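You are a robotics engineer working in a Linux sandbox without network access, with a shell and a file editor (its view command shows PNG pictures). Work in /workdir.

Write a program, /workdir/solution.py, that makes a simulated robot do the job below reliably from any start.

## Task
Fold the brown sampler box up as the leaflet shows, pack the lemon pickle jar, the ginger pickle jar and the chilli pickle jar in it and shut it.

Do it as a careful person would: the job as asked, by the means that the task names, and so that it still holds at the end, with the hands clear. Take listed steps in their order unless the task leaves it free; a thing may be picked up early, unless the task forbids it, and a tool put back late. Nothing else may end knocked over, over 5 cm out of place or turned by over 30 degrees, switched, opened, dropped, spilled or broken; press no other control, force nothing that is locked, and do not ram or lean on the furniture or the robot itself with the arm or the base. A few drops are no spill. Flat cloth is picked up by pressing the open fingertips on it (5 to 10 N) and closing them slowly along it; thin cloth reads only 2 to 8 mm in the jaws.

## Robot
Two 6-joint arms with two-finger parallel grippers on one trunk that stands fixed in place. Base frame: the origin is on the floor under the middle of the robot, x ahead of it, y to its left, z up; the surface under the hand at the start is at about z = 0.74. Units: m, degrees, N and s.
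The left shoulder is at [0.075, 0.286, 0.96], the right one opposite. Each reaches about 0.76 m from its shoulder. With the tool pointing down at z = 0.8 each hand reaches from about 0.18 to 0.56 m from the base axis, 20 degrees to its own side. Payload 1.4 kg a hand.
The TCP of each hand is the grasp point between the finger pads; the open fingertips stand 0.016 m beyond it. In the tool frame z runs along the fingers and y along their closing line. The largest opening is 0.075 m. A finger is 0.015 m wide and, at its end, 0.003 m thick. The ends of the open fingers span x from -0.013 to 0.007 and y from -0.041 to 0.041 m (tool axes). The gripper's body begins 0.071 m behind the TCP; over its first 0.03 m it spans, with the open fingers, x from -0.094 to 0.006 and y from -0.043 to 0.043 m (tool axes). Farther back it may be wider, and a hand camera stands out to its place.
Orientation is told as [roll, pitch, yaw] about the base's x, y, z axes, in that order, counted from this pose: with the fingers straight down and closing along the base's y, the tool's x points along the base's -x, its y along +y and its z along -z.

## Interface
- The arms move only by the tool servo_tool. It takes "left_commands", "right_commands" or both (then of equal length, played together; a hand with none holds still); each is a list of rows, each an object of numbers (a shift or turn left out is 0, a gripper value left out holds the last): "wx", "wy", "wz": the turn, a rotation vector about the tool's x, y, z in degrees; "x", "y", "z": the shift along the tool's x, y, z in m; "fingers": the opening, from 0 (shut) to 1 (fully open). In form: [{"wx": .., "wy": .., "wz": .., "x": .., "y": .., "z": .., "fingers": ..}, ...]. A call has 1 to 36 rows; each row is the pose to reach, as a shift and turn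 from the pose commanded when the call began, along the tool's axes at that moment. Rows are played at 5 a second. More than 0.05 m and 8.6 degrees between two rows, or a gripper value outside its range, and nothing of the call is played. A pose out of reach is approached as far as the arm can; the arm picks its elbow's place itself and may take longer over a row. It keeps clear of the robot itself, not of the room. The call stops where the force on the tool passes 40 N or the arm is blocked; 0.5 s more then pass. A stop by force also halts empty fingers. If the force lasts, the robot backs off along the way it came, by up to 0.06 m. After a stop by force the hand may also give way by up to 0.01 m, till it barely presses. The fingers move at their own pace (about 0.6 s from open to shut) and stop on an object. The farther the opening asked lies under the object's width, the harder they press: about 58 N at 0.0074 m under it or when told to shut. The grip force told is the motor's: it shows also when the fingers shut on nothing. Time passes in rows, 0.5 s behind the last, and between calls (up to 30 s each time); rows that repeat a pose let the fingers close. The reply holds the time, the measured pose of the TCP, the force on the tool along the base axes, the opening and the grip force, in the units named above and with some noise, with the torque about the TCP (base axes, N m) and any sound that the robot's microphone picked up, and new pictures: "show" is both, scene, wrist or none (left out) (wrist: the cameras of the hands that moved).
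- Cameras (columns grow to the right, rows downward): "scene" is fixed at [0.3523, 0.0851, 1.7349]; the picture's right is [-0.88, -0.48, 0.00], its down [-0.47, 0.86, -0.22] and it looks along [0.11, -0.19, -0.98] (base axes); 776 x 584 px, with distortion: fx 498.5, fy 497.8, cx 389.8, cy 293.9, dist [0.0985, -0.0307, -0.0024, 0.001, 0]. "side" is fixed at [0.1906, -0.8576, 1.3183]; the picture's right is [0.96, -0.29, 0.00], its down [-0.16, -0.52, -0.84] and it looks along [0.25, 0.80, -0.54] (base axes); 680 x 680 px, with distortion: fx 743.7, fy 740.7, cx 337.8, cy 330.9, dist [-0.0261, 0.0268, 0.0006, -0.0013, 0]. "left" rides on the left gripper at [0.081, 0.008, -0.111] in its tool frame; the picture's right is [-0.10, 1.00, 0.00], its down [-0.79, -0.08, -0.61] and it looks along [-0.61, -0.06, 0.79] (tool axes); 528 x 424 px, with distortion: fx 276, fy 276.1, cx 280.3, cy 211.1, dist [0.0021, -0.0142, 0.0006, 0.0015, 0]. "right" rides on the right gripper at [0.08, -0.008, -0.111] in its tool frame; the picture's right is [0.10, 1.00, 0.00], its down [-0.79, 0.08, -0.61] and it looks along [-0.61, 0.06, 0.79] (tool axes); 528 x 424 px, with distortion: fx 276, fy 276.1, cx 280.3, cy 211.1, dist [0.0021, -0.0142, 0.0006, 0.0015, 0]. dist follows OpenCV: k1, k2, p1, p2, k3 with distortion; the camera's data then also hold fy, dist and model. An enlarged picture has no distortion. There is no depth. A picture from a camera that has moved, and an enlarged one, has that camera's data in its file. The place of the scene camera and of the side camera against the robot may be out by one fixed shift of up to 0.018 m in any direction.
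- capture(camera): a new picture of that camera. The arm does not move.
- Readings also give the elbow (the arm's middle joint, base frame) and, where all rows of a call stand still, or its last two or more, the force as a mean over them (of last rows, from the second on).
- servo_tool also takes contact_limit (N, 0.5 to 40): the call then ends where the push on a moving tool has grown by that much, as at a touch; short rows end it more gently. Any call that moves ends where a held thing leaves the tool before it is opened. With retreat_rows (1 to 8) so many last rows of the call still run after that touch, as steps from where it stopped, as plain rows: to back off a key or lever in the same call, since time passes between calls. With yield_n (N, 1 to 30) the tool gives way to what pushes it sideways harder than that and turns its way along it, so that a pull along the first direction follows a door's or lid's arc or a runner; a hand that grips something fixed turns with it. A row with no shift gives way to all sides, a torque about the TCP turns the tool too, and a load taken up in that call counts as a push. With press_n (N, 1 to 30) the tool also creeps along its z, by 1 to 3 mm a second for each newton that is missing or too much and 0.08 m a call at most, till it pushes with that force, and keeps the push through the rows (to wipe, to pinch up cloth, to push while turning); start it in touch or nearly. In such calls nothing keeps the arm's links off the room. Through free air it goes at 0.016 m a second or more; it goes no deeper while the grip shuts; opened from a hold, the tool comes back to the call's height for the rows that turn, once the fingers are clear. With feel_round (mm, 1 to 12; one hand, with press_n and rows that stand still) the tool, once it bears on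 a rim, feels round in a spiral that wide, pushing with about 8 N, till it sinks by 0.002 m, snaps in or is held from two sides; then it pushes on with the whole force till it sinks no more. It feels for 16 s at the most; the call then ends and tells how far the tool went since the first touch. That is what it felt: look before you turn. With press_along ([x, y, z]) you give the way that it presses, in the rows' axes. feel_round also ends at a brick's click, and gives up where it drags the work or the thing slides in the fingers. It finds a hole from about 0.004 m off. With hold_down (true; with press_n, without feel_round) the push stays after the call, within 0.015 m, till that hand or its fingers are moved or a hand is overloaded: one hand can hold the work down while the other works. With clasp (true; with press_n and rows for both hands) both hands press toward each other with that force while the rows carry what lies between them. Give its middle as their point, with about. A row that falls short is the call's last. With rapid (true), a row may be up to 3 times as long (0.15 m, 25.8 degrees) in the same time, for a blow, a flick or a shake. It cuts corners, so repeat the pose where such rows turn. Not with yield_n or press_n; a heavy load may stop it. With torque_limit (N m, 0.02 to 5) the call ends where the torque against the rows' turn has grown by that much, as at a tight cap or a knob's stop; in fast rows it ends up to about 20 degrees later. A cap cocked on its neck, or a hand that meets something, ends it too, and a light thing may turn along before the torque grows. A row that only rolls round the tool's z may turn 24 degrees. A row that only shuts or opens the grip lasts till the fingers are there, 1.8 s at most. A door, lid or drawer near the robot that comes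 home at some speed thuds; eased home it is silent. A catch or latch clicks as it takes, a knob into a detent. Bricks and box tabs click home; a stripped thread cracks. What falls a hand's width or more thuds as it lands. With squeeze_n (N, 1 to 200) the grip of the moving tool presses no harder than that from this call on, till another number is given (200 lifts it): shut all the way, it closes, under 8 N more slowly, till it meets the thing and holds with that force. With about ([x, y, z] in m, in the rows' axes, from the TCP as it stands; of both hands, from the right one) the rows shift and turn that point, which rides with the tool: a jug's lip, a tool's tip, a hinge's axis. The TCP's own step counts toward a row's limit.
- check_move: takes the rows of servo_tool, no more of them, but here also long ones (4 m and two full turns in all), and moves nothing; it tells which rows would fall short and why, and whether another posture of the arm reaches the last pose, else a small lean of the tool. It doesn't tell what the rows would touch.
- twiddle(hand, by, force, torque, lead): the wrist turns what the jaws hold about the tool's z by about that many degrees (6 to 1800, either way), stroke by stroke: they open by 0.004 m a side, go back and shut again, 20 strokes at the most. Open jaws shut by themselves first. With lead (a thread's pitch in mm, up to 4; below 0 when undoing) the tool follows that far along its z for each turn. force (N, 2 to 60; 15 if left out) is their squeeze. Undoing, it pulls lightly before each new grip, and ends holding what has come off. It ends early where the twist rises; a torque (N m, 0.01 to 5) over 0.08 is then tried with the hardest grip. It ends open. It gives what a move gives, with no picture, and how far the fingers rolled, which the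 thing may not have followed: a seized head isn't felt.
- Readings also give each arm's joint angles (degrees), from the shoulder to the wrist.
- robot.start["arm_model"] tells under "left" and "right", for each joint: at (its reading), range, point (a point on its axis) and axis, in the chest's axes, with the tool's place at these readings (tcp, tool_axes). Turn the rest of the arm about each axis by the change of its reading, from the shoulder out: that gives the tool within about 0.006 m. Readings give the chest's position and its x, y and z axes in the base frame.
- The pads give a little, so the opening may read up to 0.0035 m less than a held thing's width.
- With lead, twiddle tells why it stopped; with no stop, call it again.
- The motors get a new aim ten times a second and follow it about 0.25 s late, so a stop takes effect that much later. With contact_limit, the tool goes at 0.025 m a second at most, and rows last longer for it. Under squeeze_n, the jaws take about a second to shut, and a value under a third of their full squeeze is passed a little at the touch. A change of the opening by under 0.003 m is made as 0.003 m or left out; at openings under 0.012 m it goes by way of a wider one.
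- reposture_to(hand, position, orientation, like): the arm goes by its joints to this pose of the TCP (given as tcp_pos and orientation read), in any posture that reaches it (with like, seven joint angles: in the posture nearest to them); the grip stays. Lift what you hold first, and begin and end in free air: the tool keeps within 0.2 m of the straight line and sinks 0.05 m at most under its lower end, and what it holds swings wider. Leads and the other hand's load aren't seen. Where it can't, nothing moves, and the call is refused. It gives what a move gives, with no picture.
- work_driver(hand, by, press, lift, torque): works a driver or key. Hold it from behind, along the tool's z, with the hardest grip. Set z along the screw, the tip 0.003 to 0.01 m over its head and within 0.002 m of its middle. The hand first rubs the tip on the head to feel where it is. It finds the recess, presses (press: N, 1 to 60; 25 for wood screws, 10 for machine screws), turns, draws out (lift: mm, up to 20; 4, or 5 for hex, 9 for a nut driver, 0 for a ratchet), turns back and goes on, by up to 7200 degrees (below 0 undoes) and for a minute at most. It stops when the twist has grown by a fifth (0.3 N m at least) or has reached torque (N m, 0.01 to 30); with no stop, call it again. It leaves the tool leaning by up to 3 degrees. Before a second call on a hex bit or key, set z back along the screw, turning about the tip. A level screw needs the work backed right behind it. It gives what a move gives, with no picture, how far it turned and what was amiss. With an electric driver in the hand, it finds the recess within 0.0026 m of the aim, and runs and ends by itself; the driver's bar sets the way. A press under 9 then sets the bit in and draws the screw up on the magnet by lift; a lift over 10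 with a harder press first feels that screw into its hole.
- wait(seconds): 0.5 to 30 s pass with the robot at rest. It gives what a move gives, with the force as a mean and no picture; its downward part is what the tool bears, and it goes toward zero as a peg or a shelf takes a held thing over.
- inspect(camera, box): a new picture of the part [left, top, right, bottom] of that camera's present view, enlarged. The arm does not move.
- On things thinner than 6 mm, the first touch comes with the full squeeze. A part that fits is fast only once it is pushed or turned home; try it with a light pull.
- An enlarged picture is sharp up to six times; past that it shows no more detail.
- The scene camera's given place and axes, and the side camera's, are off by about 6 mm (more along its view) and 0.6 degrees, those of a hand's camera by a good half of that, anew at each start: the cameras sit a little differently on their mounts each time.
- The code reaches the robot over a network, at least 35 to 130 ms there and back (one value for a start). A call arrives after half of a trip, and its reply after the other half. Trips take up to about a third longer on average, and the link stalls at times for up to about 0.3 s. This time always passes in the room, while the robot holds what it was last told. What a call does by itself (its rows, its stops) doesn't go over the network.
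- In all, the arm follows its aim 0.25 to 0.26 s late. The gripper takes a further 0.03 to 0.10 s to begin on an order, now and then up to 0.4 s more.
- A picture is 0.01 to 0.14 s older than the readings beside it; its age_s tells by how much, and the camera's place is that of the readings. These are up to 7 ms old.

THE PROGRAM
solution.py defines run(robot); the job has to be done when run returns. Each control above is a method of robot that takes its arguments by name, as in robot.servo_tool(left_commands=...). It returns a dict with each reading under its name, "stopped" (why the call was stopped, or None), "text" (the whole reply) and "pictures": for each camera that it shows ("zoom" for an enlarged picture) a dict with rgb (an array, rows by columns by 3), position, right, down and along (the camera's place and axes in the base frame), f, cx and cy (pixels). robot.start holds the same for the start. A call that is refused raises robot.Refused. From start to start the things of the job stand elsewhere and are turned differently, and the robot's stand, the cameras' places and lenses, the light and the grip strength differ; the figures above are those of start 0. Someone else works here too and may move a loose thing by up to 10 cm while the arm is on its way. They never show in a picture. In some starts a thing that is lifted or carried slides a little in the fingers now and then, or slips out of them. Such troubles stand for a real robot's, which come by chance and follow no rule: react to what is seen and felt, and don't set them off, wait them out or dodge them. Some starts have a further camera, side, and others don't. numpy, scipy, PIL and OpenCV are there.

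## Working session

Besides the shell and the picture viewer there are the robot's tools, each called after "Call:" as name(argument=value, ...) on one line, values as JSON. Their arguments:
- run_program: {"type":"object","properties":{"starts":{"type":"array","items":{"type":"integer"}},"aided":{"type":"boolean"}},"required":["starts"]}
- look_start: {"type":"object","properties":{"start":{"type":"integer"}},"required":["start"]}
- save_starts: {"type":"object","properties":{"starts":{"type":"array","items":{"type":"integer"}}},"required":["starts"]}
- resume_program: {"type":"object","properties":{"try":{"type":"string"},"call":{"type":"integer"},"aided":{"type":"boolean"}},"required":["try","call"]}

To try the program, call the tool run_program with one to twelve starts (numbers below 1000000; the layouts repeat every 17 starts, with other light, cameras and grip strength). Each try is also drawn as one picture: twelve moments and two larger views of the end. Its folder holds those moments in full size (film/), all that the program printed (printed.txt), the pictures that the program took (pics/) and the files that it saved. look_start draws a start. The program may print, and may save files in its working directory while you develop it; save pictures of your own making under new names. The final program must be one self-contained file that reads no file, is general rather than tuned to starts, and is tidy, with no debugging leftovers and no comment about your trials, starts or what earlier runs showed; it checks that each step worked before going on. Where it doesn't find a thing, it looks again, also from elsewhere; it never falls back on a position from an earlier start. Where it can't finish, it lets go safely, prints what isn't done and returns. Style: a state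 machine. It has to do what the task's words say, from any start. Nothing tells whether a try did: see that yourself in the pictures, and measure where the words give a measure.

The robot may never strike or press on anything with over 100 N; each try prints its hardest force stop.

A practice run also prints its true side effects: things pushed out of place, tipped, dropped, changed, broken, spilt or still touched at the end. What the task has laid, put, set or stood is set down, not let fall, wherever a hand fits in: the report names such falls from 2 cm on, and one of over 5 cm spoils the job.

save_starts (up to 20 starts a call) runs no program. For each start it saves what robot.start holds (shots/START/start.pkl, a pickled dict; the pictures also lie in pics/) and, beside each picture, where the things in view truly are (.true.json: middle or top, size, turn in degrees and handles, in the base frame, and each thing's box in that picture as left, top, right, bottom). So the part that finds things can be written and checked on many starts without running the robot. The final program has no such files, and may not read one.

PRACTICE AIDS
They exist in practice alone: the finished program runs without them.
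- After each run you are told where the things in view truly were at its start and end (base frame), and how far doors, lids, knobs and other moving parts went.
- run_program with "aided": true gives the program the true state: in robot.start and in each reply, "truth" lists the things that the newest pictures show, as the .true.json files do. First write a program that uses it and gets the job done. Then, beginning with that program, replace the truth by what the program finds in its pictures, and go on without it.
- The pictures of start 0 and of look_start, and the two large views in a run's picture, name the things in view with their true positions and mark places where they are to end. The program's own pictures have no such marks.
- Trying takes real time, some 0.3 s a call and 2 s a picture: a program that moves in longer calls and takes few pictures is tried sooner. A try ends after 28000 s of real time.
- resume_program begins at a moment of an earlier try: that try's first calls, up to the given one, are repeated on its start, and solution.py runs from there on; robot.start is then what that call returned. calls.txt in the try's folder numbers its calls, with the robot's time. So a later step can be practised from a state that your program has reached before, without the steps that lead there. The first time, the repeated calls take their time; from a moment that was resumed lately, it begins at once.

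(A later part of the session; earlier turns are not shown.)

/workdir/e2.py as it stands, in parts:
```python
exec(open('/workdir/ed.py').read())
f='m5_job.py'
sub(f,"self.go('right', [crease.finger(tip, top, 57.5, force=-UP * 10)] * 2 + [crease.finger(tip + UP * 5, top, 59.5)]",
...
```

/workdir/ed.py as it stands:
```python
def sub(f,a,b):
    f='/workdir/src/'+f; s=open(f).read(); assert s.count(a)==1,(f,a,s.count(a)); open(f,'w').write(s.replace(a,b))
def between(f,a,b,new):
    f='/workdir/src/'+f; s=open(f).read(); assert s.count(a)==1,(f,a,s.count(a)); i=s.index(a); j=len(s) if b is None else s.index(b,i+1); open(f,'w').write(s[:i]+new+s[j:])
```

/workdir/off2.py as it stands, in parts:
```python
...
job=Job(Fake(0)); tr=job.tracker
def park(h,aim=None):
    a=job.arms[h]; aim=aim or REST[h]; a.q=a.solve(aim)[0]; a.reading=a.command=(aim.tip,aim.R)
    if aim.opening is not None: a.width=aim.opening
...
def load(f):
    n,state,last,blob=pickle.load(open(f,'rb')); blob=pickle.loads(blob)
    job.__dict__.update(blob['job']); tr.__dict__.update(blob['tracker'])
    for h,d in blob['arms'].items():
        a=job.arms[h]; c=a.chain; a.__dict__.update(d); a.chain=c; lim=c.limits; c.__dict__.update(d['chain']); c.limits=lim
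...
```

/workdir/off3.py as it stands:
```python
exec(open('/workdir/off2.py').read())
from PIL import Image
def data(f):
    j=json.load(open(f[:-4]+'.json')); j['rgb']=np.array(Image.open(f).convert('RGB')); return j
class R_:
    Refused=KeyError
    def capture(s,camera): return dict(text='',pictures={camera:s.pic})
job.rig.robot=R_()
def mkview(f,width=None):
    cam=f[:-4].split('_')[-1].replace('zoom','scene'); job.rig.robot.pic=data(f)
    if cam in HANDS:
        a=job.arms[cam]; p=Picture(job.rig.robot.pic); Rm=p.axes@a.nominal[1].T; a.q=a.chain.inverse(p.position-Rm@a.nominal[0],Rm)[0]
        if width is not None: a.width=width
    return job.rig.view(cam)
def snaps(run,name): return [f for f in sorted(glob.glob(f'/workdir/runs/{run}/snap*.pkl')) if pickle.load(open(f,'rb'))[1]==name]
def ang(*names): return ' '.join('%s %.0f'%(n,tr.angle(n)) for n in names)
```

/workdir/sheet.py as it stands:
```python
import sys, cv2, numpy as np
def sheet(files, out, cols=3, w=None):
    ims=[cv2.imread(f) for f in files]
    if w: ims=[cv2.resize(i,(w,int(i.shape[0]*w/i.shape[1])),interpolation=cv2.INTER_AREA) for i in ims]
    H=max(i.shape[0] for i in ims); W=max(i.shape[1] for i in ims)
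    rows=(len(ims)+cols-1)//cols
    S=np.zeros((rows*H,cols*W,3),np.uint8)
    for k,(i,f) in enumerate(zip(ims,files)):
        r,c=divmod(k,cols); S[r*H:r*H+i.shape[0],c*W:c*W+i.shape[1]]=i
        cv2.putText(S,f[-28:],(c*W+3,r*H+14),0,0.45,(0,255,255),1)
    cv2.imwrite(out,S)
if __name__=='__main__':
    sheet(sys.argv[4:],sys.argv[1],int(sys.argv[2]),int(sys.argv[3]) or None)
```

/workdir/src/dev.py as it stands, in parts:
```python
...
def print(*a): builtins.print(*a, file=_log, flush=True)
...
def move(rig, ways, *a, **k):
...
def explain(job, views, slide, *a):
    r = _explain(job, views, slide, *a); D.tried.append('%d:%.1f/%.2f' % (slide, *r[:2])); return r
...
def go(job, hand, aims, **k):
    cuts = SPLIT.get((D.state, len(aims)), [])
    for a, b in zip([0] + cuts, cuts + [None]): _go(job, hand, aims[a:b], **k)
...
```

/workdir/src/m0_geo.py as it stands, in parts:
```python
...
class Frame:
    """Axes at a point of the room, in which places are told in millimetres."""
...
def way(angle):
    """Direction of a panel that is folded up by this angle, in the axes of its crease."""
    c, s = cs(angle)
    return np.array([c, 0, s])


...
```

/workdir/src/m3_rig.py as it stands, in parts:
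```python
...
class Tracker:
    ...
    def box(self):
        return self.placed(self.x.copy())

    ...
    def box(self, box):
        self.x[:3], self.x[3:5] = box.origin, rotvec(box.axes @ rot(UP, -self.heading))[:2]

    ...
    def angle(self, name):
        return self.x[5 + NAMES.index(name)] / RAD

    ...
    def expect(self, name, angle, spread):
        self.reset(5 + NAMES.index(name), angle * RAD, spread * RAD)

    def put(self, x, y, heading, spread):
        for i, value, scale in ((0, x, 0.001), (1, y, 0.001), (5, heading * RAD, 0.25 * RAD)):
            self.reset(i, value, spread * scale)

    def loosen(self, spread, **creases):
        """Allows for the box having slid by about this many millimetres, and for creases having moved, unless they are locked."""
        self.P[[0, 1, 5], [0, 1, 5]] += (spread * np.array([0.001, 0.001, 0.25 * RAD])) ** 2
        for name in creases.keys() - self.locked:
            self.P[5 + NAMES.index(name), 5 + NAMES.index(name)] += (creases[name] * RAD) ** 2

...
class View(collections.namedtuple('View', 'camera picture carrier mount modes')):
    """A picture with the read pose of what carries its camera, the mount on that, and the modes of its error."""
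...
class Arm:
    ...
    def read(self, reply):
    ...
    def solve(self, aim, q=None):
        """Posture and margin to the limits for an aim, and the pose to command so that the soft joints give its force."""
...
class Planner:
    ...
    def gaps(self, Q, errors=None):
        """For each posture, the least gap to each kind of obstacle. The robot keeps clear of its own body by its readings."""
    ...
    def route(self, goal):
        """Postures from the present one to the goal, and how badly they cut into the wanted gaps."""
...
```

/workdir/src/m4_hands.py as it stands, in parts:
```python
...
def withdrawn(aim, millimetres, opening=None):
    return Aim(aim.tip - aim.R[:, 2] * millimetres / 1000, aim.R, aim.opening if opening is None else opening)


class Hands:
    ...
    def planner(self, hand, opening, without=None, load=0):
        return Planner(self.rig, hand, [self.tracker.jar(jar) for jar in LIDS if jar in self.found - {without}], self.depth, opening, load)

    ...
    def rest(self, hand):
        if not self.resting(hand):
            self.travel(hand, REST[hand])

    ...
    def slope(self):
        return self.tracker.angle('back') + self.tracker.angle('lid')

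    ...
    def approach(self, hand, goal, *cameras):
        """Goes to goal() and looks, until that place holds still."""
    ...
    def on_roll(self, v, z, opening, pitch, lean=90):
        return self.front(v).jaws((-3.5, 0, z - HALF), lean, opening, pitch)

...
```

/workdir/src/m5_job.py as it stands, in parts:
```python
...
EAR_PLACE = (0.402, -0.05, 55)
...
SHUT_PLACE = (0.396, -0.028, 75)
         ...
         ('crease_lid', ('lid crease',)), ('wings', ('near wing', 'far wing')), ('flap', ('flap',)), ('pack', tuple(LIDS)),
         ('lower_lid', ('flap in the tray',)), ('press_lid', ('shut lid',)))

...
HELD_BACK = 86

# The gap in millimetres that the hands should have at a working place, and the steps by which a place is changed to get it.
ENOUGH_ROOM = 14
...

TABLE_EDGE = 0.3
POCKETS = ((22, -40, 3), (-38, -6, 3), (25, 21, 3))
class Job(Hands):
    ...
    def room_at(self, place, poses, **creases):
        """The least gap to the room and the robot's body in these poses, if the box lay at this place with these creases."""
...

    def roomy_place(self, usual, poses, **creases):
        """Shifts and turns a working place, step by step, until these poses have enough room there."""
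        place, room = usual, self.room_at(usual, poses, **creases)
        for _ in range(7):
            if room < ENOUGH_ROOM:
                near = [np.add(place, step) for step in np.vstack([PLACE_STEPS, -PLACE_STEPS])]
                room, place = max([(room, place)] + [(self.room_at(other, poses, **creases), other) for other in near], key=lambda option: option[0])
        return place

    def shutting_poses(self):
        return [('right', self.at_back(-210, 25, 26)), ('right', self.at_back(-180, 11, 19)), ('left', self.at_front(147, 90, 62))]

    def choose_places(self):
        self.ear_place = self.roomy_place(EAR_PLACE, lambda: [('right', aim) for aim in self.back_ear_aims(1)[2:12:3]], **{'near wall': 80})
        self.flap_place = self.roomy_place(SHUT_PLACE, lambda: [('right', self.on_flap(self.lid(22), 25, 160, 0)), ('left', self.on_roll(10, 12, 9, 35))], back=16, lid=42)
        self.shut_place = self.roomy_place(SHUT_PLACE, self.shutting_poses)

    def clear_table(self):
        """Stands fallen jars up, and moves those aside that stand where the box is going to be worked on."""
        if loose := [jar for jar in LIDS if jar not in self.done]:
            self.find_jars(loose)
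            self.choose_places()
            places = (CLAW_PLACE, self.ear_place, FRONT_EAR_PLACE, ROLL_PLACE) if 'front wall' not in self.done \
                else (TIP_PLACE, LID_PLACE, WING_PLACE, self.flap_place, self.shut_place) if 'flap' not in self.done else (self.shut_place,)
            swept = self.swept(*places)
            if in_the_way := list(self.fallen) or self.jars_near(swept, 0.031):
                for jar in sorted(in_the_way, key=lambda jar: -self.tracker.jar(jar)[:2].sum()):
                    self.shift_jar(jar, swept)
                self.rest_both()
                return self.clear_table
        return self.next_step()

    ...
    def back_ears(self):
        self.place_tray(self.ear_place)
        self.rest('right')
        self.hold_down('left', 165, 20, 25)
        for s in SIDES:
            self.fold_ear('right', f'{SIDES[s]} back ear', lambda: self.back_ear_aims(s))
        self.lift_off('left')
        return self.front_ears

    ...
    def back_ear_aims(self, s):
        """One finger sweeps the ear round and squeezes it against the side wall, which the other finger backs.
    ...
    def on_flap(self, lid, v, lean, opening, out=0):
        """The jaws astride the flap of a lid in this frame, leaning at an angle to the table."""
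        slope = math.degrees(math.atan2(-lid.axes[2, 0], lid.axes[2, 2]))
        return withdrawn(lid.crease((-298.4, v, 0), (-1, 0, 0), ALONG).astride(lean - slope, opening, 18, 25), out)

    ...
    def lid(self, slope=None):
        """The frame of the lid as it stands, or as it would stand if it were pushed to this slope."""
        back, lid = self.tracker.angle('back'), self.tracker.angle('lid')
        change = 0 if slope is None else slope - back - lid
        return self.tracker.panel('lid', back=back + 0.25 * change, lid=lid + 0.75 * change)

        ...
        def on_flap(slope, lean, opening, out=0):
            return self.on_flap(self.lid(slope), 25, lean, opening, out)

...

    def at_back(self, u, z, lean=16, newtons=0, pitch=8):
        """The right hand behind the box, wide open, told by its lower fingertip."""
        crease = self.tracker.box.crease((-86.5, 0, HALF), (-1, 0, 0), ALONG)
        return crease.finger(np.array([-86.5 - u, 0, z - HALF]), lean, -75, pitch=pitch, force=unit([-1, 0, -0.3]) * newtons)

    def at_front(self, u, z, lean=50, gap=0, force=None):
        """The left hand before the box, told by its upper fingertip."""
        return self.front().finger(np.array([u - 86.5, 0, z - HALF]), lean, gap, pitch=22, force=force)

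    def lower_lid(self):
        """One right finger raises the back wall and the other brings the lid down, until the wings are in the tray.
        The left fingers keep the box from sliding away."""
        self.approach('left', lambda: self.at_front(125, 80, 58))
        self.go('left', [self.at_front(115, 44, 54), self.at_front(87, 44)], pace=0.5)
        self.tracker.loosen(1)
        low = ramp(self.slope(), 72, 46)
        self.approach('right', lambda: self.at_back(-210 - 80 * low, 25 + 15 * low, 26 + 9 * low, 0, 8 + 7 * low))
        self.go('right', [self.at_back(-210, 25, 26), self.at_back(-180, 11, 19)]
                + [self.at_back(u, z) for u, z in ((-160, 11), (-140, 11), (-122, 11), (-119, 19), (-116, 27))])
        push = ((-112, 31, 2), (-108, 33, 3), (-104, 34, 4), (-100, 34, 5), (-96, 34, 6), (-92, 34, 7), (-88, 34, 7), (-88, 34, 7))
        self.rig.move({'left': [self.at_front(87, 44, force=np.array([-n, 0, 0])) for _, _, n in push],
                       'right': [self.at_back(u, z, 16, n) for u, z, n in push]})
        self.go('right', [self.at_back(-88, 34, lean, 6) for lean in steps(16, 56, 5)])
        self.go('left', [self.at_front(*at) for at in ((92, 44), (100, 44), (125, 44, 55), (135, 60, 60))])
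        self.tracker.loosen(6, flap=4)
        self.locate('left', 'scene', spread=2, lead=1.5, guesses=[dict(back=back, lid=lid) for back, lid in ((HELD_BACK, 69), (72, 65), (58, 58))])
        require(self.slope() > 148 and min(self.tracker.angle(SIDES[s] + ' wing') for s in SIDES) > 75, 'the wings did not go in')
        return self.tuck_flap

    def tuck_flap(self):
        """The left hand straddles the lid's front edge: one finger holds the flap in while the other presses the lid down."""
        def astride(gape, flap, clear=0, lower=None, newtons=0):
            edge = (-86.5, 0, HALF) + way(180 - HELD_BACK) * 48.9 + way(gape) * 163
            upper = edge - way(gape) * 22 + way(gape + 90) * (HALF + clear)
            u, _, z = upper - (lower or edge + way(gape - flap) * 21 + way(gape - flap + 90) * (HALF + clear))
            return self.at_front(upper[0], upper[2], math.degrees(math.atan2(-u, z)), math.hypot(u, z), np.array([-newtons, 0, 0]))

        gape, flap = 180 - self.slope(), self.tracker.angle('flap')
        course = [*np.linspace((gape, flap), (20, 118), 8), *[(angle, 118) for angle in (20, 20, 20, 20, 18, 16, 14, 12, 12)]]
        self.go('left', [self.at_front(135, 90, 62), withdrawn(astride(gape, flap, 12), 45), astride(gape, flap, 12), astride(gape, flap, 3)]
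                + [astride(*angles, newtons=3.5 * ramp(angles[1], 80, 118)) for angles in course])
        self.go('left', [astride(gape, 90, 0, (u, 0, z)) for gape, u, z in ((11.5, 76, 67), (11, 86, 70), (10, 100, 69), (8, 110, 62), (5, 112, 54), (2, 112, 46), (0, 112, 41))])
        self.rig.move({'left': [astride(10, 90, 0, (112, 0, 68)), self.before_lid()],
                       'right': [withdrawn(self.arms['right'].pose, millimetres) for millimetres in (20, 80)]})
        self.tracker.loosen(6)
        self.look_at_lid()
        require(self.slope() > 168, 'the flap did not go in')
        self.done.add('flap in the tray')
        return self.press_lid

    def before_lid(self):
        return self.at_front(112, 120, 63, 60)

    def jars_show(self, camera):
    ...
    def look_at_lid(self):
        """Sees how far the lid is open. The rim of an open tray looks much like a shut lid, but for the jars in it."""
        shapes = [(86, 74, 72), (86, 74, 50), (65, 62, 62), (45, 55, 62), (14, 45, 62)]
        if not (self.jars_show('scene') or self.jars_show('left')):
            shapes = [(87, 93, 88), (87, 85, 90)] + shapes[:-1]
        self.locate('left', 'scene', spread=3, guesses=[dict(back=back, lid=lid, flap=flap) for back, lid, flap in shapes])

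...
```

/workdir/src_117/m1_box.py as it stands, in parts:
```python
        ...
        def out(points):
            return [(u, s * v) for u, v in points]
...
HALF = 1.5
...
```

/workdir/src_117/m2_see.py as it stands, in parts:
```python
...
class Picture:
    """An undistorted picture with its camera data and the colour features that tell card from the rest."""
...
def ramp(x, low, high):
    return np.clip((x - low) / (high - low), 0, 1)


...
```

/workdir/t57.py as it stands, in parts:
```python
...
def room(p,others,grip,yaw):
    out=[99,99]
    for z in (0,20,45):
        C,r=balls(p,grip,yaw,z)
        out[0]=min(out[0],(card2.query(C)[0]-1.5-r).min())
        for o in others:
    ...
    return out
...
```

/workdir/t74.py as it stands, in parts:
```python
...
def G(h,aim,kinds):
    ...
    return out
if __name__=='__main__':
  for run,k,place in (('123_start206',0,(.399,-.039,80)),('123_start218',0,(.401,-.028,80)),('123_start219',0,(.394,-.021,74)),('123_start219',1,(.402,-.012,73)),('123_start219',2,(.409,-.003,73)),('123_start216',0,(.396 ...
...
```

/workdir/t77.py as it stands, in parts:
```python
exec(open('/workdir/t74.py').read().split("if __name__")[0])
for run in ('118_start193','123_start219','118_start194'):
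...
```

View /workdir/v/a.png

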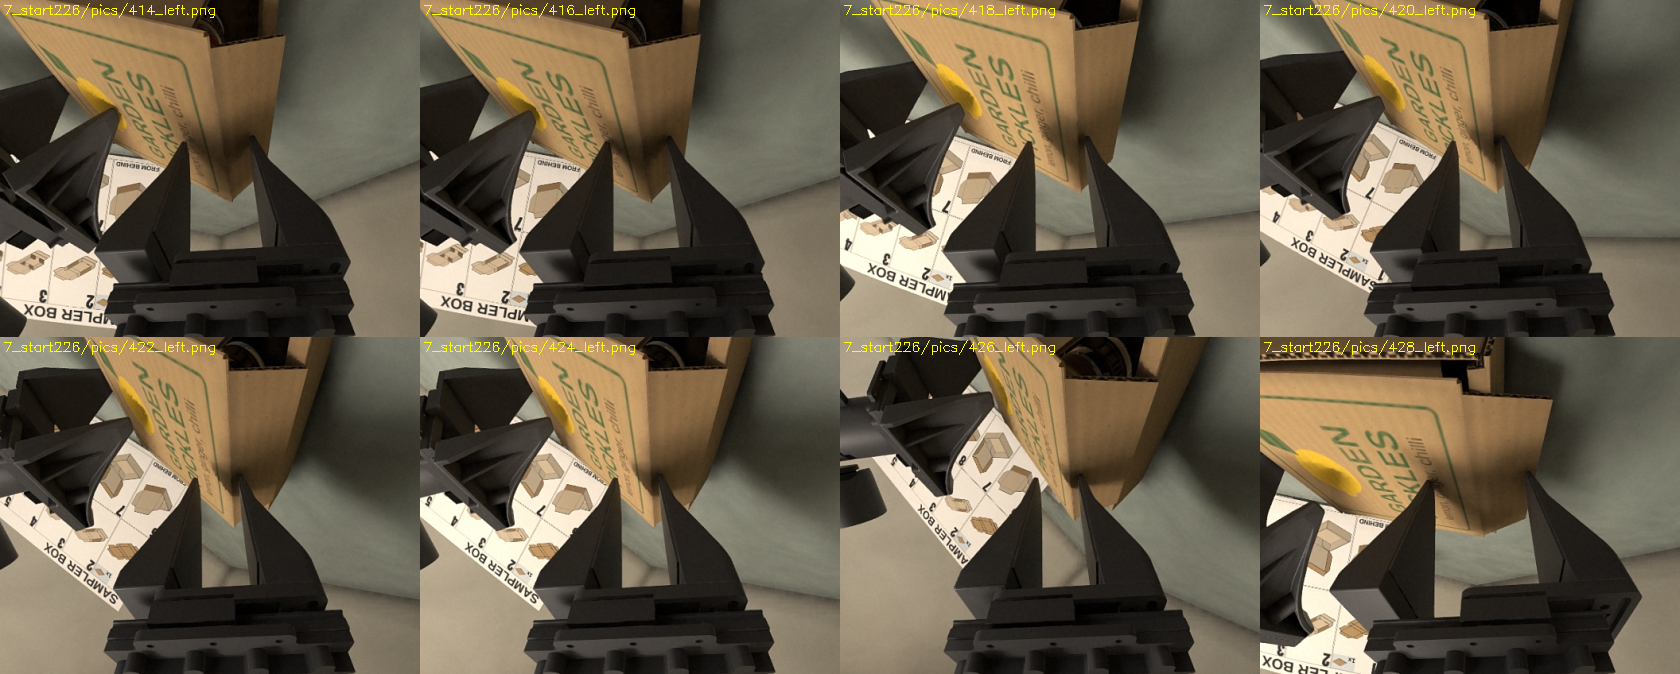

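```bash
cd /workdir && cat > e3.py <<'EOF'
exec(open('/workdir/ed.py').read())
f='m5_job.py'
between(f,"    def tuck_flap(self):","        self.tracker.loosen(6)\n        self.look_at_lid()",'''    def tuck_flap(self):
        """The left hand straddles the lid's front edge: one finger folds the flap in, and then the other presses the lid down.
        The first reaches past the flap's free edge, since a push on the flap's face would drive the lid down too early."""
        def edge(gape):
            return (-86.5, 0, HALF) + way(180 - HELD_BACK) * 48.9 + way(gape) * 163

        def astride(gape, lower, behind=22, newtons=0):
            upper = edge(gape) - way(gape) * behind + way(gape + 90) * HALF
            u, _, z = upper - lower
            return self.at_front(upper[0], upper[2], math.degrees(math.atan2(-u, z)), math.hypot(u, z), np.array([-newtons, 0, 0]))

        def folding(gape, angle, reach, behind):
            lower = edge(gape) + way(gape - angle) * reach + way(gape - angle + 90) * HALF
            return astride(gape, lower, behind, 3.5 * ramp(angle, 80, 115))

        course = [*np.linspace((23, 72, 50, 40), (23, 112, 46, 43), 7), *np.linspace((23, 112, 46, 43), (20, 118, 27, 28), 6),
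                  (20, 118, 27, 28), (18, 118, 23, 24), *[(gape, 118, 21, 22) for gape in (16, 14, 12, 12)]]
        wide = folding(*course[0])
        wide = wide._replace(tip=wide.tip + self.tracker.box.axes[:, 0] * 0.005)
        self.go('left', [self.at_front(135, 90, 62), withdrawn(wide, 50), withdrawn(wide, 15), wide] + [folding(*step) for step in course])
        self.go('left', [astride(gape, (u, 0, z)) for gape, u, z in ((11.5, 76, 67), (11, 86, 70), (10, 100, 69), (8, 110, 62), (5, 112, 54), (2, 112, 46), (0, 112, 41))])
        self.rig.move({'left': [astride(10, (112, 0, 68)), self.before_lid()],
                       'right': [withdrawn(self.arms['right'].pose, millimetres) for millimetres in (20, 80)]})
''')
sub(f,"""    def at_back(self, u, z, lean=16, newtons=0, pitch=8):
        \"\"\"The right hand behind the box, wide open, told by its lower fingertip.\"\"\"""","""    def at_back(self, u, z, lean=16, newtons=0, gap=75):
        \"\"\"The right hand behind the box, told by its lower fingertip.\"\"\"""")
sub(f,"lean, -75, pitch=pitch, force","lean, -gap, pitch=8, force")
between(f,"        low = ramp(self.slope(), 72, 46)","                + [self.at_back(u, z) for","""        self.approach('right', lambda: self.at_back(-212, 30, 27, gap=20))
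        self.go('right', [self.at_back(-210, 28, 26, gap=gap) for gap in (35, 50, 65, 75)] + [self.at_back(-180, 11, 19)]
""")
sub(f,"[('right', self.at_back(-210, 25, 26)), ('right', self.at_back(-180, 11, 19)),","[('right', self.at_back(-212, 28, 26)), ('right', self.at_back(-212, 30, 27, gap=20)), ('right', self.at_back(-180, 11, 19)),\n               ")
EOF
python3 e3.py; grep -n "def shutting_poses" -A4 src/m5_job.py; cat > t79.py <<'EOF'
exec(open('/workdir/t74.py').read().split("if __name__")[0])
import time
for run in sorted(glob.glob('/workdir/runs/125_*')):
    run=run.split('/')[-1]; load(snaps(run,'lower_lid')[0]); s=job; s.choose_places(); tr.put(*s.shut_place,1)
    park('left',s.at_front(87,44)); park('right'); out=[]
    for b,l in ((14,38),(14,30),(55,57)):
        tr.expect('back',b,1); tr.expect('lid',l,1)
        goal=s.at_back(-212,30,27,gap=20); t=time.time(); q,m,_=s.arms['right'].solve(goal); Q,cut=s.planner('right',20).route(q); g=s.planner('right',20).gaps(Q)
        out.append('cut%.3f n%d card%.0f ch%.0f lf%.0f %.0fs'%(cut,len(Q),g['card'].min()*1000,g['chest'].min()*1000,g['leaflet'].min()*1000,time.time()-t))
    print(run,np.multiply(s.shut_place,(1000,1000,1)),'room %.0f'%s.room_at(s.shut_place,s.shutting_poses),*out,sep=' | ',flush=True)
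EOF
python3 t79.py
```

```text
71:    def shutting_poses(self):
72-        return [('right', self.at_back(-212, 28, 26)), ('right', self.at_back(-212, 30, 27, gap=20)), ('right', self.at_back(-180, 11, 19)),
73-                ('left', self.at_front(147, 90, 62))]
74-
75-    def choose_places(self):
125_start223 | [396. -22.  72.] | room 16 | cut0.000 n19 card27 ch16 lf19 1s | cut0.000 n27 card14 ch16 lf19 2s | cut0.000 n17 card38 ch16 lf19 1s
125_start226 | [396. -28.  75.] | room 21 | cut0.000 n13 card27 ch21 lf67 1s | cut0.000 n17 card14 ch21 lf50 1s | cut0.000 n13 card38 ch21 lf67 1s
125_start227 | [390. -28.  70.] | room 7 | cut0.000 n20 card27 ch7 lf9 1s | cut0.000 n28 card14 ch7 lf9 3s | cut0.000 n17 card38 ch7 lf9 1s
125_start229 | [396. -28.  74.] | room 19 | cut0.000 n17 card27 ch27 lf19 1s | cut0.000 n22 card14 ch27 lf19 2s | cut0.000 n15 card38 ch27 lf19 1s
125_start231 | [402. -34.  69.] | room 3 | cut0.000 n26 card27 ch3 lf7 2s | cut0.126 n29 card14 ch3 lf4 4s | cut0.000 n27 card38 ch3 lf7 1s
125_start232 | [396. -34.  69.] | room -4 | cut0.000 n23 card27 ch-4 lf-4 1s | cut0.000 n32 card14 ch-4 lf-4 1s | cut0.001 n22 card33 ch-4 lf-4 1s
125_start236 | [396. -28.  75.] | room 26 | cut0.004 n12 card27 ch35 lf25 4s | cut0.000 n21 card13 ch35 lf26 1s | cut0.000 n15 card38 ch35 lf26 1s
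125_start237 | [390. -28.  76.] | room 5 | cut0.000 n29 card27 ch5 lf8 2s | cut0.141 n22 card14 ch5 lf4 3s | cut0.001 n22 card38 ch5 lf4 2s
```

```bash
cd /workdir && cat > t80.py <<'EOF'
exec(open('/workdir/t74.py').read().split("if __name__")[0])
for run in ('125_start226','125_start227','125_start231','125_start232','125_start237'):
    load(snaps(run,'lower_lid')[0]); s=job; print(run,np.multiply(tr.leaflet,(1000,1000,1)),'d%.3f'%s.depth)
    for place in (SHUT_PLACE,(.408,-.028,75),(.408,-.004,75),(.42,0,75),(.42,0,70),(.408,.02,75)):
        tr.put(*place,1); print('  ',place,[G('right',s.at_back(*a,gap=g),('leaflet','chest')) for a,g in (((-212,28,26),75),((-212,30,27),20),((-212,30,35),20),((-200,25,35),20),((-180,11,19),75))],G('left',s.at_front(147,90,62),('wall',)))
EOF
python3 t80.py
```

```text
125_start226 [ 484. -323.  -25.] d0.756
   (0.396, -0.028, 75) ['86/24', '69/21', '87/25', '91/28', '79/29'] 68
   (0.408, -0.028, 75) ['78/36', '61/33', '79/37', '82/40', '70/41'] 58
   (0.408, -0.004, 75) ['88/37', '82/33', '92/37', '91/40', '79/41'] 37
   (0.42, 0, 75) ['81/49', '76/46', '84/49', '83/52', '71/53'] 24
   (0.42, 0, 70) ['102/25', '99/22', '106/26', '105/30', '90/31'] 12
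   (0.408, 0.02, 75) ['97/36', '93/33', '101/37', '100/40', '87/40'] 15
125_start227 [ 358. -404.  -46.] d0.716
   (0.396, -0.028, 75) ['-2/37', '-22/34', '0/37', '7/40', '3/43'] 15
   (0.408, -0.028, 75) ['-7/49', '-27/46', '-6/49', '1/52', '-2/55'] 6
   (0.408, -0.004, 75) ['18/49', '-2/46', '17/49', '25/52', '26/55'] -15
   (0.42, 0, 75) ['17/61', '-4/58', '15/61', '22/64', '25/67'] -27
   (0.42, 0, 70) ['49/38', '29/34', '45/38', '51/42', '56/46'] -39
   (0.408, 0.02, 75) ['44/49', '24/46', '41/49', '48/52', '52/55'] -36
125_start231 [ 565. -215.  -63.] d0.886
   (0.396, -0.028, 75) ['-14/29', '-11/26', '-18/29', '-28/32', '-26/34'] 134
   (0.408, -0.028, 75) ['-25/41', '-21/38', '-29/41', '-34/44', '-36/46'] 125
   (0.408, -0.004, 75) ['-15/41', '-30/38', '-15/41', '-5/44', '-6/46'] 103
   (0.42, 0, 75) ['-14/53', '-37/50', '-14/53', '-4/56', '-6/58'] 91
   (0.42, 0, 70) ['14/30', '-9/26', '11/30', '21/34', '16/36'] 79
   (0.408, 0.02, 75) ['16/41', '-8/38', '14/41', '24/44', '18/46'] 82
125_start232 [ 541. -245.  -62.] d0.860
   (0.396, -0.028, 75) ['-27/28', '-39/25', '-23/28', '-12/31', '-16/33'] 147
   (0.408, -0.028, 75) ['-29/40', '-51/37', '-26/40', '-16/43', '-19/45'] 138
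   (0.408, -0.004, 75) ['2/40', '-21/37', '3/40', '13/43', '13/45'] 116
   (0.42, 0, 75) ['4/52', '-19/49', '4/52', '14/55', '12/57'] 103
   (0.42, 0, 70) ['32/29', '9/25', '29/29', '38/33', '35/36'] 91
   (0.408, 0.02, 75) ['34/40', '10/37', '32/40', '42/43', '37/45'] 94
125_start237 [ 550. -236.  -54.] d0.852
   (0.396, -0.028, 75) ['14/7', '10/4', '19/9', '31/12', '28/12'] 134
   (0.408, -0.028, 75) ['11/20', '-1/16', '15/21', '27/24', '26/24'] 124
   (0.408, -0.004, 75) ['43/20', '22/17', '39/22', '43/25', '44/23'] 102
   (0.42, 0, 75) ['40/32', '24/29', '36/34', '40/37', '41/35'] 90
   (0.42, 0, 70) ['55/9', '42/5', '52/11', '55/15', '54/6'] 78
   (0.408, 0.02, 75) ['60/20', '45/17', '56/22', '60/25', '61/22'] 80
```

```bash
cd /workdir && cat > e4.py <<'EOF'
exec(open('/workdir/ed.py').read())
f='m5_job.py'
between(f,"# The gap in millimetres that the hands should have","TABLE_EDGE","""# The gap in millimetres that the hands should have at a working place, and the shifts that may give it, the smallest first.
ENOUGH_ROOM = 15
PLACE_SHIFTS = np.array(sorted(itertools.product(range(-12, 37, 6), (-8, 0, 8, 16, 24, 36, 48), (-6, -3, 0)),
                               key=lambda shift: math.hypot(*shift[:2], 4 * shift[2]))) * (0.001, 0.001, 1)

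""")
between(f,"    def roomy_place(","    def clear_table(",'''    def roomy_place(self, usual, poses, **creases):
        """The place nearest to the usual one at which these poses have enough room, or else the one with most room."""
        rooms = []
        for place in usual + PLACE_SHIFTS:
            rooms.append(self.room_at(place, poses, **creases))
            if rooms[-1] > ENOUGH_ROOM:
                return place
        return usual + PLACE_SHIFTS[np.argmax(rooms - np.linspace(0, 4, len(rooms)))]

    def shutting_poses(self):
        return [('right', self.at_back(-200, 25, 33, gap=20)), ('right', self.at_back(-180, 11, 19)), ('left', self.at_front(147, 90, 62))]

    def choose_places(self):
        """Fits the places at which the hands need most room to this room, and to how the arms have turned out to hang."""
        if 'far back ear' not in self.done:
            self.ear_place = self.roomy_place(EAR_PLACE, lambda: [('right', aim) for aim in self.back_ear_aims(1)[0:12:3]], **{'near wall': 80})
        self.flap_place = self.roomy_place(SHUT_PLACE, lambda: [('right', self.on_flap(self.lid(22), 25, 160, 0)), ('left', self.on_roll(10, 12, 9, 35))], back=16, lid=42)
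        self.shut_place = self.roomy_place(SHUT_PLACE, self.shutting_poses)

''')
between(f,"        self.approach('right', lambda: self.at_back(-212, 30, 27, gap=20))","                + [self.at_back(u, z) for","""        self.approach('right', lambda: self.at_back(-200, 25, 33, gap=20))
        self.go('right', [self.at_back(u, z, lean, gap=gap) for u, z, lean, gap in np.linspace((-200, 25, 33, 20), (-180, 13, 19, 75), 5)]
""")
sub(f,"""        self.rest('right')
        if 'flap' not in self.done:""","""        self.rest('right')
        self.choose_places()
        if 'flap' not in self.done:""")
EOF
python3 e4.py; sed -i 's/s.at_back(-212,30,27,gap=20)/s.at_back(-200,25,33,gap=20)/; s/s.choose_places();/t=time.time(); s.choose_places(); print("%.0fs"%(time.time()-t),np.multiply(s.flap_place,(1000,1000,1)),end=" ");/' t79.py; python3 t79.py; sed -n '/def back_ear_aims/,/def near_front_ear_aims/p' src/m5_job.py;  sed -n '/== back_ears/,/== front_ears/p' runs/125_start232/log.txt | grep -v "^back_ears" | cut -c1-190
```

```text
0s [408. -28.  75.] 125_start223 | [390. -28.  75.] | room 16 | cut0.000 n21 card18 ch30 lf17 1s | cut0.000 n27 card-4 ch30 lf17 2s | cut0.000 n16 card38 ch30 lf17 1s
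1s [414. -28.  75.] 125_start226 | [396. -28.  75.] | room 27 | cut0.000 n19 card18 ch27 lf58 1s | cut0.005 n14 card-4 ch27 lf80 4s | cut0.000 n14 card38 ch27 lf80 1s
1s [402. -28.  75.] 125_start227 | [384. -20.  75.] | room 16 | cut0.001 n25 card18 ch27 lf16 4s | cut0.000 n22 card-4 ch26 lf16 2s | cut0.000 n16 card38 ch27 lf16 1s
0s [402. -28.  75.] 125_start229 | [396. -28.  75.] | room 30 | cut0.000 n19 card18 ch39 lf31 1s | cut0.003 n13 card-4 ch39 lf37 2s | cut0.000 n13 card38 ch39 lf37 0s
2s [408. -28.  75.] 125_start231 | [408.  -4.  69.] | room 16 | cut0.001 n38 card18 ch16 lf20 3s | cut0.151 n26 card-6 ch16 lf18 3s | cut0.000 n21 card38 ch16 lf20 1s
1s [414. -28.  75.] 125_start232 | [396. -12.  72.] | room 16 | cut0.031 n20 card18 ch17 lf16 2s | cut0.051 n24 card-4 ch17 lf16 2s | cut0.000 n19 card38 ch17 lf16 1s
0s [402. -28.  75.] 125_start236 | [396. -28.  75.] | room 30 | cut0.000 n19 card18 ch40 lf44 1s | cut0.000 n19 card-4 ch28 lf47 1s | cut0.000 n13 card38 ch40 lf44 0s
1s [432. -28.  75.] 125_start237 | [402. -28.  75.] | room 17 | cut0.045 n26 card17 ch17 lf22 3s | cut0.113 n29 card-14 ch17 lf20 3s | cut0.000 n16 card38 ch17 lf22 1s
    def back_ear_aims(self, s):
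        """One finger sweeps the ear round and squeezes it against the side wall, which the other finger backs.
        The hand leans away from the ear at first, so that it pushes low down and does not tip the wall over."""
        def sweep(angle, height=26):
            c, n = cs(angle)
            return self.at_ear(s, -1, 45 * c + 12 * ramp(angle, 50, 100), np.interp(angle, (70, 150), (45, 40)) * n - 5 * c, height,
                               np.interp(angle, (20, 75, 100, 150), (0, 58, 57, 36)), np.interp(angle, (-20, 15, 30, 80), (82, 67, 67, 86)),
                               np.interp(angle, (20, 80), (10 - 10 * s, 28)), np.interp(angle, (10, 45, 60, 100), (22, 48, 48, 0)), np.array([-n, c]) * 2.5 * ramp(angle, 0, 60))

        def astride(along, inside, gap, pitch=28, height=24):
            return self.at_ear(s, -1, along, inside, height, gap, pitch=pitch)

        return [sweep(-20, 75), sweep(-20, 45)] + [sweep(angle) for angle in [-20] + steps(-20, 150, 10)] \
            + [astride(-30, 20, 32), astride(-41, 12, 24)] + [astride(-41, 4.5, 6)._replace(opening=0)] * 5 \
            + [astride(-41, 14, 26)] * 2 + [astride(-41, 14, 26, 25, 55), astride(-35, 14, 26, 15, 80)]

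    def near_front_ear_aims(self):
== back_ears call 106 t258 cpu45
  a34 L approach<hold_down:1291 0:0.9/0.63 15:1.0/0.63
  a35 R approach<fold_ear:1866 0:4.4/0.59 15:3.7/0.53
  a36 LRS fold_ear:1869 0:23.4/0.57 15:26.1/0.67 [NBea 74] Nwa=70-2 NBea=90-16
TROUBLE the near back ear does not stay in [('back_ears', 1843), ('fold_ear', 1869)]
  a39-41 
== recover call 121 t287 cpu60
  a43 LS look_round:2346 0:25.3/0.74 Nwa=70-5 NBea=90-7
== clear_table call 138 t332 cpu64
== clear_table call 150 t356 cpu72
== back_ears call 151 t356 cpu76
   ! travel<approach:1271 right hand OOR: row 20 (row 20: the arm would meet the robot's body; short by 0.009 m and 4.0 degrees)
TROUBLE a pose is out of reach [('back_ears', 1843), ('fold_ear', 1866), ('approach', 1271), ('travel', 1186), ('go', 1170)]
  a53-55 
== recover call 159 t372 cpu79
== clear_table call 177 t404 cpu82
== back_ears call 178 t404 cpu85
  a62 L approach<hold_down:1291 0:1.4/0.59 15:1.3/0.58
   ! travel<approach:1271 right hand OOR: row 27 (row 27: the arm would meet the robot's body; short by 0.009 m and 2.0 degrees)
TROUBLE a pose is out of reach [('back_ears', 1843), ('fold_ear', 1866), ('approach', 1271), ('travel', 1186), ('go', 1170)]
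  a63-65 
== recover call 186 t420 cpu87
  a66 S look_round:2340 0:24.2/0.83 box(406 -49 53 t0)
== clear_table call 204 t452 cpu91
== back_ears call 205 t452 cpu95
  a72 L approach<hold_down:1291 0:1.6/0.60 15:1.7/0.60
   ! travel<approach:1271 right hand OOR: row 20 (row 20: the arm would meet the robot's body; short by 0.008 m and 4.0 degrees)
  a73 R approach<fold_ear:1866 0:2.4/0.75 Nwa=70-3
  a74 LRS fold_ear:1869 0:23.7/0.67 [NBea 94] Nwa=74-4 NBea=94+0
  a77 R approach<fold_ear:1866 0:5.5/0.66 15:5.7/0.66
  a78 LRS fold_ear:1869 0:23.5/0.52 15:22.5/0.53 [FBea 92] Fwa=74-5 FBea=90+2
== front_ears call 224 t508 cpu114
```

```bash
cd /workdir && ls runs/125_*/case*.pkl | wc -l; cat > t81.py <<'EOF'
exec(open('/workdir/off3.py').read())
def loadcase(f):
    state,post,locked,vs,guesses,k,truth=pickle.load(open(f,'rb')); tr.state=state; tr.posture=post; tr.locked=locked; views=[]
    for cam,pd,cd,mount,modes in vs:
        p=Picture.__new__(Picture); p.__dict__.update(pd); c=Frame.__new__(Frame); c.__dict__.update(cd); views.append(View(cam,p,c,mount,modes))
    return views,guesses,truth
def true(truth,ear):
    a,b=ear.split(' ',1); t=truth.get('brown sampler box '+{'near':'right','far':'left'}[a]+' '+b); return t['now'] if t else np.nan
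if __name__=='__main__':
  for f in sorted(glob.glob('/workdir/runs/125_*/case*.pkl')):
    views,guesses,truth=loadcase(f)
    if not guesses[0]: continue
    ear=list(guesses[0])[0]; before=tr.state; out=[]
    for slide in (0,):
      for g in guesses[:3]:
        sc,q,st=job.explain(views,slide,[g],9); tr.state=st or before; out.append('%d:%.0f s%.1f/%.2f'%(g[ear],tr.angle(ear),sc,q)); tr.state=before
    print(f[-20:-4],ear,'true %.0f'%true(truth,ear),*out,sep=' | ',flush=True)
EOF
python3 t81.py; python3 sheet.py v/a.png 3 528 runs/125_start226/a03[89].png runs/125_start226/a040.png runs/125_start232/a03[678].png
```

```text
63
start223/case026 | near wall | true nan | 27:24 s3.8/0.71 | 0:17 s3.7/0.71 | 72:-0 s0.0/0.00
start223/case028 | near wall | true nan | 39:37 s4.4/0.74 | 23:37 s4.4/0.74 | 72:24 s0.0/0.00
start223/case033 | near wall | true nan | 76:80 s24.9/0.67 | 45:48 s15.6/0.75
start223/case037 | near back ear | true 90 | 90:92 s28.8/0.63 | 75:91 s29.1/0.63 | 45:45 s27.1/0.63
start223/case041 | far back ear | true 90 | 90:92 s26.3/0.61 | 75:91 s26.0/0.61 | 45:44 s25.0/0.61
start223/case048 | near front ear | true 81 | 90:82 s22.1/0.71 | 75:79 s22.3/0.72 | 45:44 s21.2/0.73
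start223/case052 | far front ear | true 90 | 90:93 s24.4/0.76 | 75:87 s23.5/0.73 | 45:45 s19.8/0.62
start226/case023 | near wall | true nan | 28:23 s6.2/0.76 | 0:21 s6.2/0.77 | 72:0 s0.0/0.00
start226/case025 | near wall | true nan | 39:37 s6.2/0.75 | 22:37 s6.1/0.75 | 72:22 s0.0/0.00
start226/case030 | near wall | true nan | 76:80 s25.5/0.73 | 45:43 s13.5/0.74
start226/case034 | near back ear | true 90 | 90:92 s21.4/0.57 | 75:92 s21.7/0.57 | 45:45 s19.9/0.57
start226/case038 | far back ear | true 90 | 90:96 s11.9/0.54 | 75:74 s19.9/0.59 | 45:47 s19.6/0.59
start226/case055 | far back ear | true 94 | 90:96 s20.5/0.54 | 75:76 s19.4/0.54 | 45:43 s18.9/0.54
start226/case062 | near front ear | true 81 | 90:83 s20.4/0.71 | 75:82 s20.3/0.71 | 45:45 s19.7/0.72
start226/case066 | far front ear | true 90 | 90:92 s22.4/0.76 | 75:86 s21.2/0.71 | 45:39 s18.0/0.61
start227/case032 | near wall | true nan | 28:22 s2.8/0.69 | 0:-3 s2.6/0.69 | 72:0 s0.0/0.00
start227/case034 | near wall | true nan | 39:36 s5.1/0.76 | 22:35 s5.0/0.76 | 72:22 s0.0/0.00
start227/case036 | near wall | true nan | 45:53 s6.0/0.79 | 35:52 s6.1/0.79 | 72:53 s6.2/0.80
start227/case041 | near wall | true nan | 76:79 s25.1/0.70 | 45:78 s18.0/0.73
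start227/case045 | near back ear | true 90 | 90:92 s31.2/0.63 | 75:79 s30.0/0.63 | 45:39 s28.2/0.63
start227/case049 | far back ear | true 90 | 90:92 s25.2/0.59 | 75:82 s24.2/0.59 | 45:38 s23.9/0.59
start227/case056 | near front ear | true 81 | 90:92 s23.5/0.66 | 75:81 s24.4/0.74 | 45:47 s23.3/0.72
start227/case060 | far front ear | true 90 | 90:93 s26.1/0.75 | 75:90 s26.1/0.72 | 45:44 s21.2/0.59
start229/case034 | near wall | true nan | 28:19 s4.4/0.73 | 0:7 s4.1/0.71 | 72:0 s0.0/0.00
start229/case036 | near wall | true nan | 37:37 s4.6/0.74 | 19:37 s4.6/0.73 | 72:38 s4.6/0.73
start229/case041 | near wall | true nan | 76:79 s23.9/0.67 | 45:77 s18.9/0.74
start229/case045 | near back ear | true 90 | 90:92 s28.3/0.66 | 75:92 s27.9/0.66 | 45:44 s24.6/0.66
start229/case049 | far back ear | true 92 | 90:93 s20.0/0.72 | 75:80 s18.9/0.72 | 45:42 s18.1/0.69
start229/case056 | near front ear | true 79 | 90:80 s23.9/0.69 | 75:80 s24.0/0.70 | 45:47 s22.2/0.68
start229/case060 | far front ear | true 91 | 90:93 s25.4/0.73 | 75:88 s24.8/0.70 | 45:49 s21.0/0.58
start231/case024 | near wall | true nan | 28:20 s7.9/0.80 | 0:6 s6.7/0.74 | 72:0 s0.0/0.00
start231/case026 | near wall | true nan | 37:37 s8.0/0.81 | 19:37 s7.8/0.81 | 72:20 s0.0/0.00
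start231/case031 | near wall | true nan | 76:81 s22.8/0.76 | 45:54 s19.4/0.59
start231/case035 | near back ear | true 90 | 90:92 s26.6/0.62 | 75:91 s26.5/0.62 | 45:42 s24.9/0.62
start231/case039 | far back ear | true 90 | 90:98 s16.2/0.55 | 75:78 s15.5/0.54 | 45:43 s15.0/0.53
start231/case048 | near front ear | true 79 | 90:80 s20.1/0.70 | 75:79 s20.0/0.70 | 45:55 s19.3/0.71
start231/case052 | far front ear | true 90 | 90:90 s21.6/0.72 | 75:90 s21.4/0.72 | 45:43 s17.6/0.61
start232/case023 | near wall | true nan | 28:21 s5.7/0.74 | 0:0 s3.7/0.65 | 72:0 s0.0/0.00
start232/case025 | near wall | true nan | 38:36 s4.8/0.72 | 21:35 s4.9/0.72 | 72:21 s0.0/0.00
start232/case027 | near wall | true nan | 45:54 s5.8/0.73 | 35:53 s6.2/0.74 | 72:55 s6.2/0.74
start232/case032 | near wall | true nan | 76:80 s21.8/0.66 | 45:81 s15.5/0.75
start232/case036 | near back ear | true 90 | 90:91 s22.6/0.57 | 75:74 s23.4/0.57 | 45:46 s22.7/0.57
start232/case074 | near back ear | true 94 | 90:94 s23.7/0.67 | 75:74 s22.5/0.68 | 45:42 s21.7/0.66
start232/case078 | far back ear | true 90 | 90:92 s23.5/0.52 | 75:74 s22.1/0.52 | 45:40 s15.8/0.52
start232/case085 | near front ear | true 83 | 90:87 s23.4/0.68 | 75:86 s23.5/0.69 | 45:39 s22.5/0.68
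start232/case089 | far front ear | true 90 | 90:88 s25.1/0.72 | 75:87 s24.9/0.71 | 45:41 s21.6/0.60
start236/case035 | near wall | true nan | 28:26 s3.3/0.73 | 0:-3 s2.8/0.67 | 72:0 s0.0/0.00
start236/case037 | near wall | true nan | 40:38 s6.7/0.76 | 25:37 s6.7/0.76 | 72:38 s6.7/0.76
start236/case042 | near wall | true nan | 76:81 s22.2/0.66 | 45:45 s14.0/0.79
start236/case046 | near back ear | true 90 | 90:93 s20.5/0.67 | 75:93 s20.7/0.67 | 45:40 s18.8/0.67
start236/case050 | far back ear | true 90 | 90:91 s27.6/0.56 | 75:82 s26.5/0.56 | 45:40 s25.1/0.56
start236/case057 | near front ear | true 80 | 90:108 s16.3/0.58 | 75:81 s19.0/0.73 | 45:33 s16.5/0.67
start236/case061 | far front ear | true 90 | 90:93 s19.8/0.74 | 75:90 s18.2/0.70 | 45:46 s15.1/0.57
start237/case023 | near wall | true nan | 28:24 s8.0/0.74 | 0:-3 s5.3/0.65 | 72:0 s0.0/0.00
start237/case025 | near wall | true nan | 39:39 s6.0/0.70 | 23:38 s6.0/0.71 | 72:24 s0.0/0.00
start237/case030 | near wall | true nan | 76:79 s20.8/0.72 | 45:51 s15.6/0.51
start237/case034 | near back ear | true 90 | 90:91 s26.6/0.71 | 75:91 s27.2/0.71 | 45:42 s24.5/0.71
start237/case038 | far back ear | true 90 | 90:92 s26.4/0.60 | 75:92 s26.6/0.60 | 45:41 s24.5/0.60
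start237/case045 | near front ear | true 81 | 90:83 s15.4/0.71 | 75:80 s15.8/0.71 | 45:34 s14.1/0.69
start237/case049 | far front ear | true 90 | 90:93 s18.2/0.72 | 75:88 s17.8/0.72 | 45:45 s13.5/0.56
```

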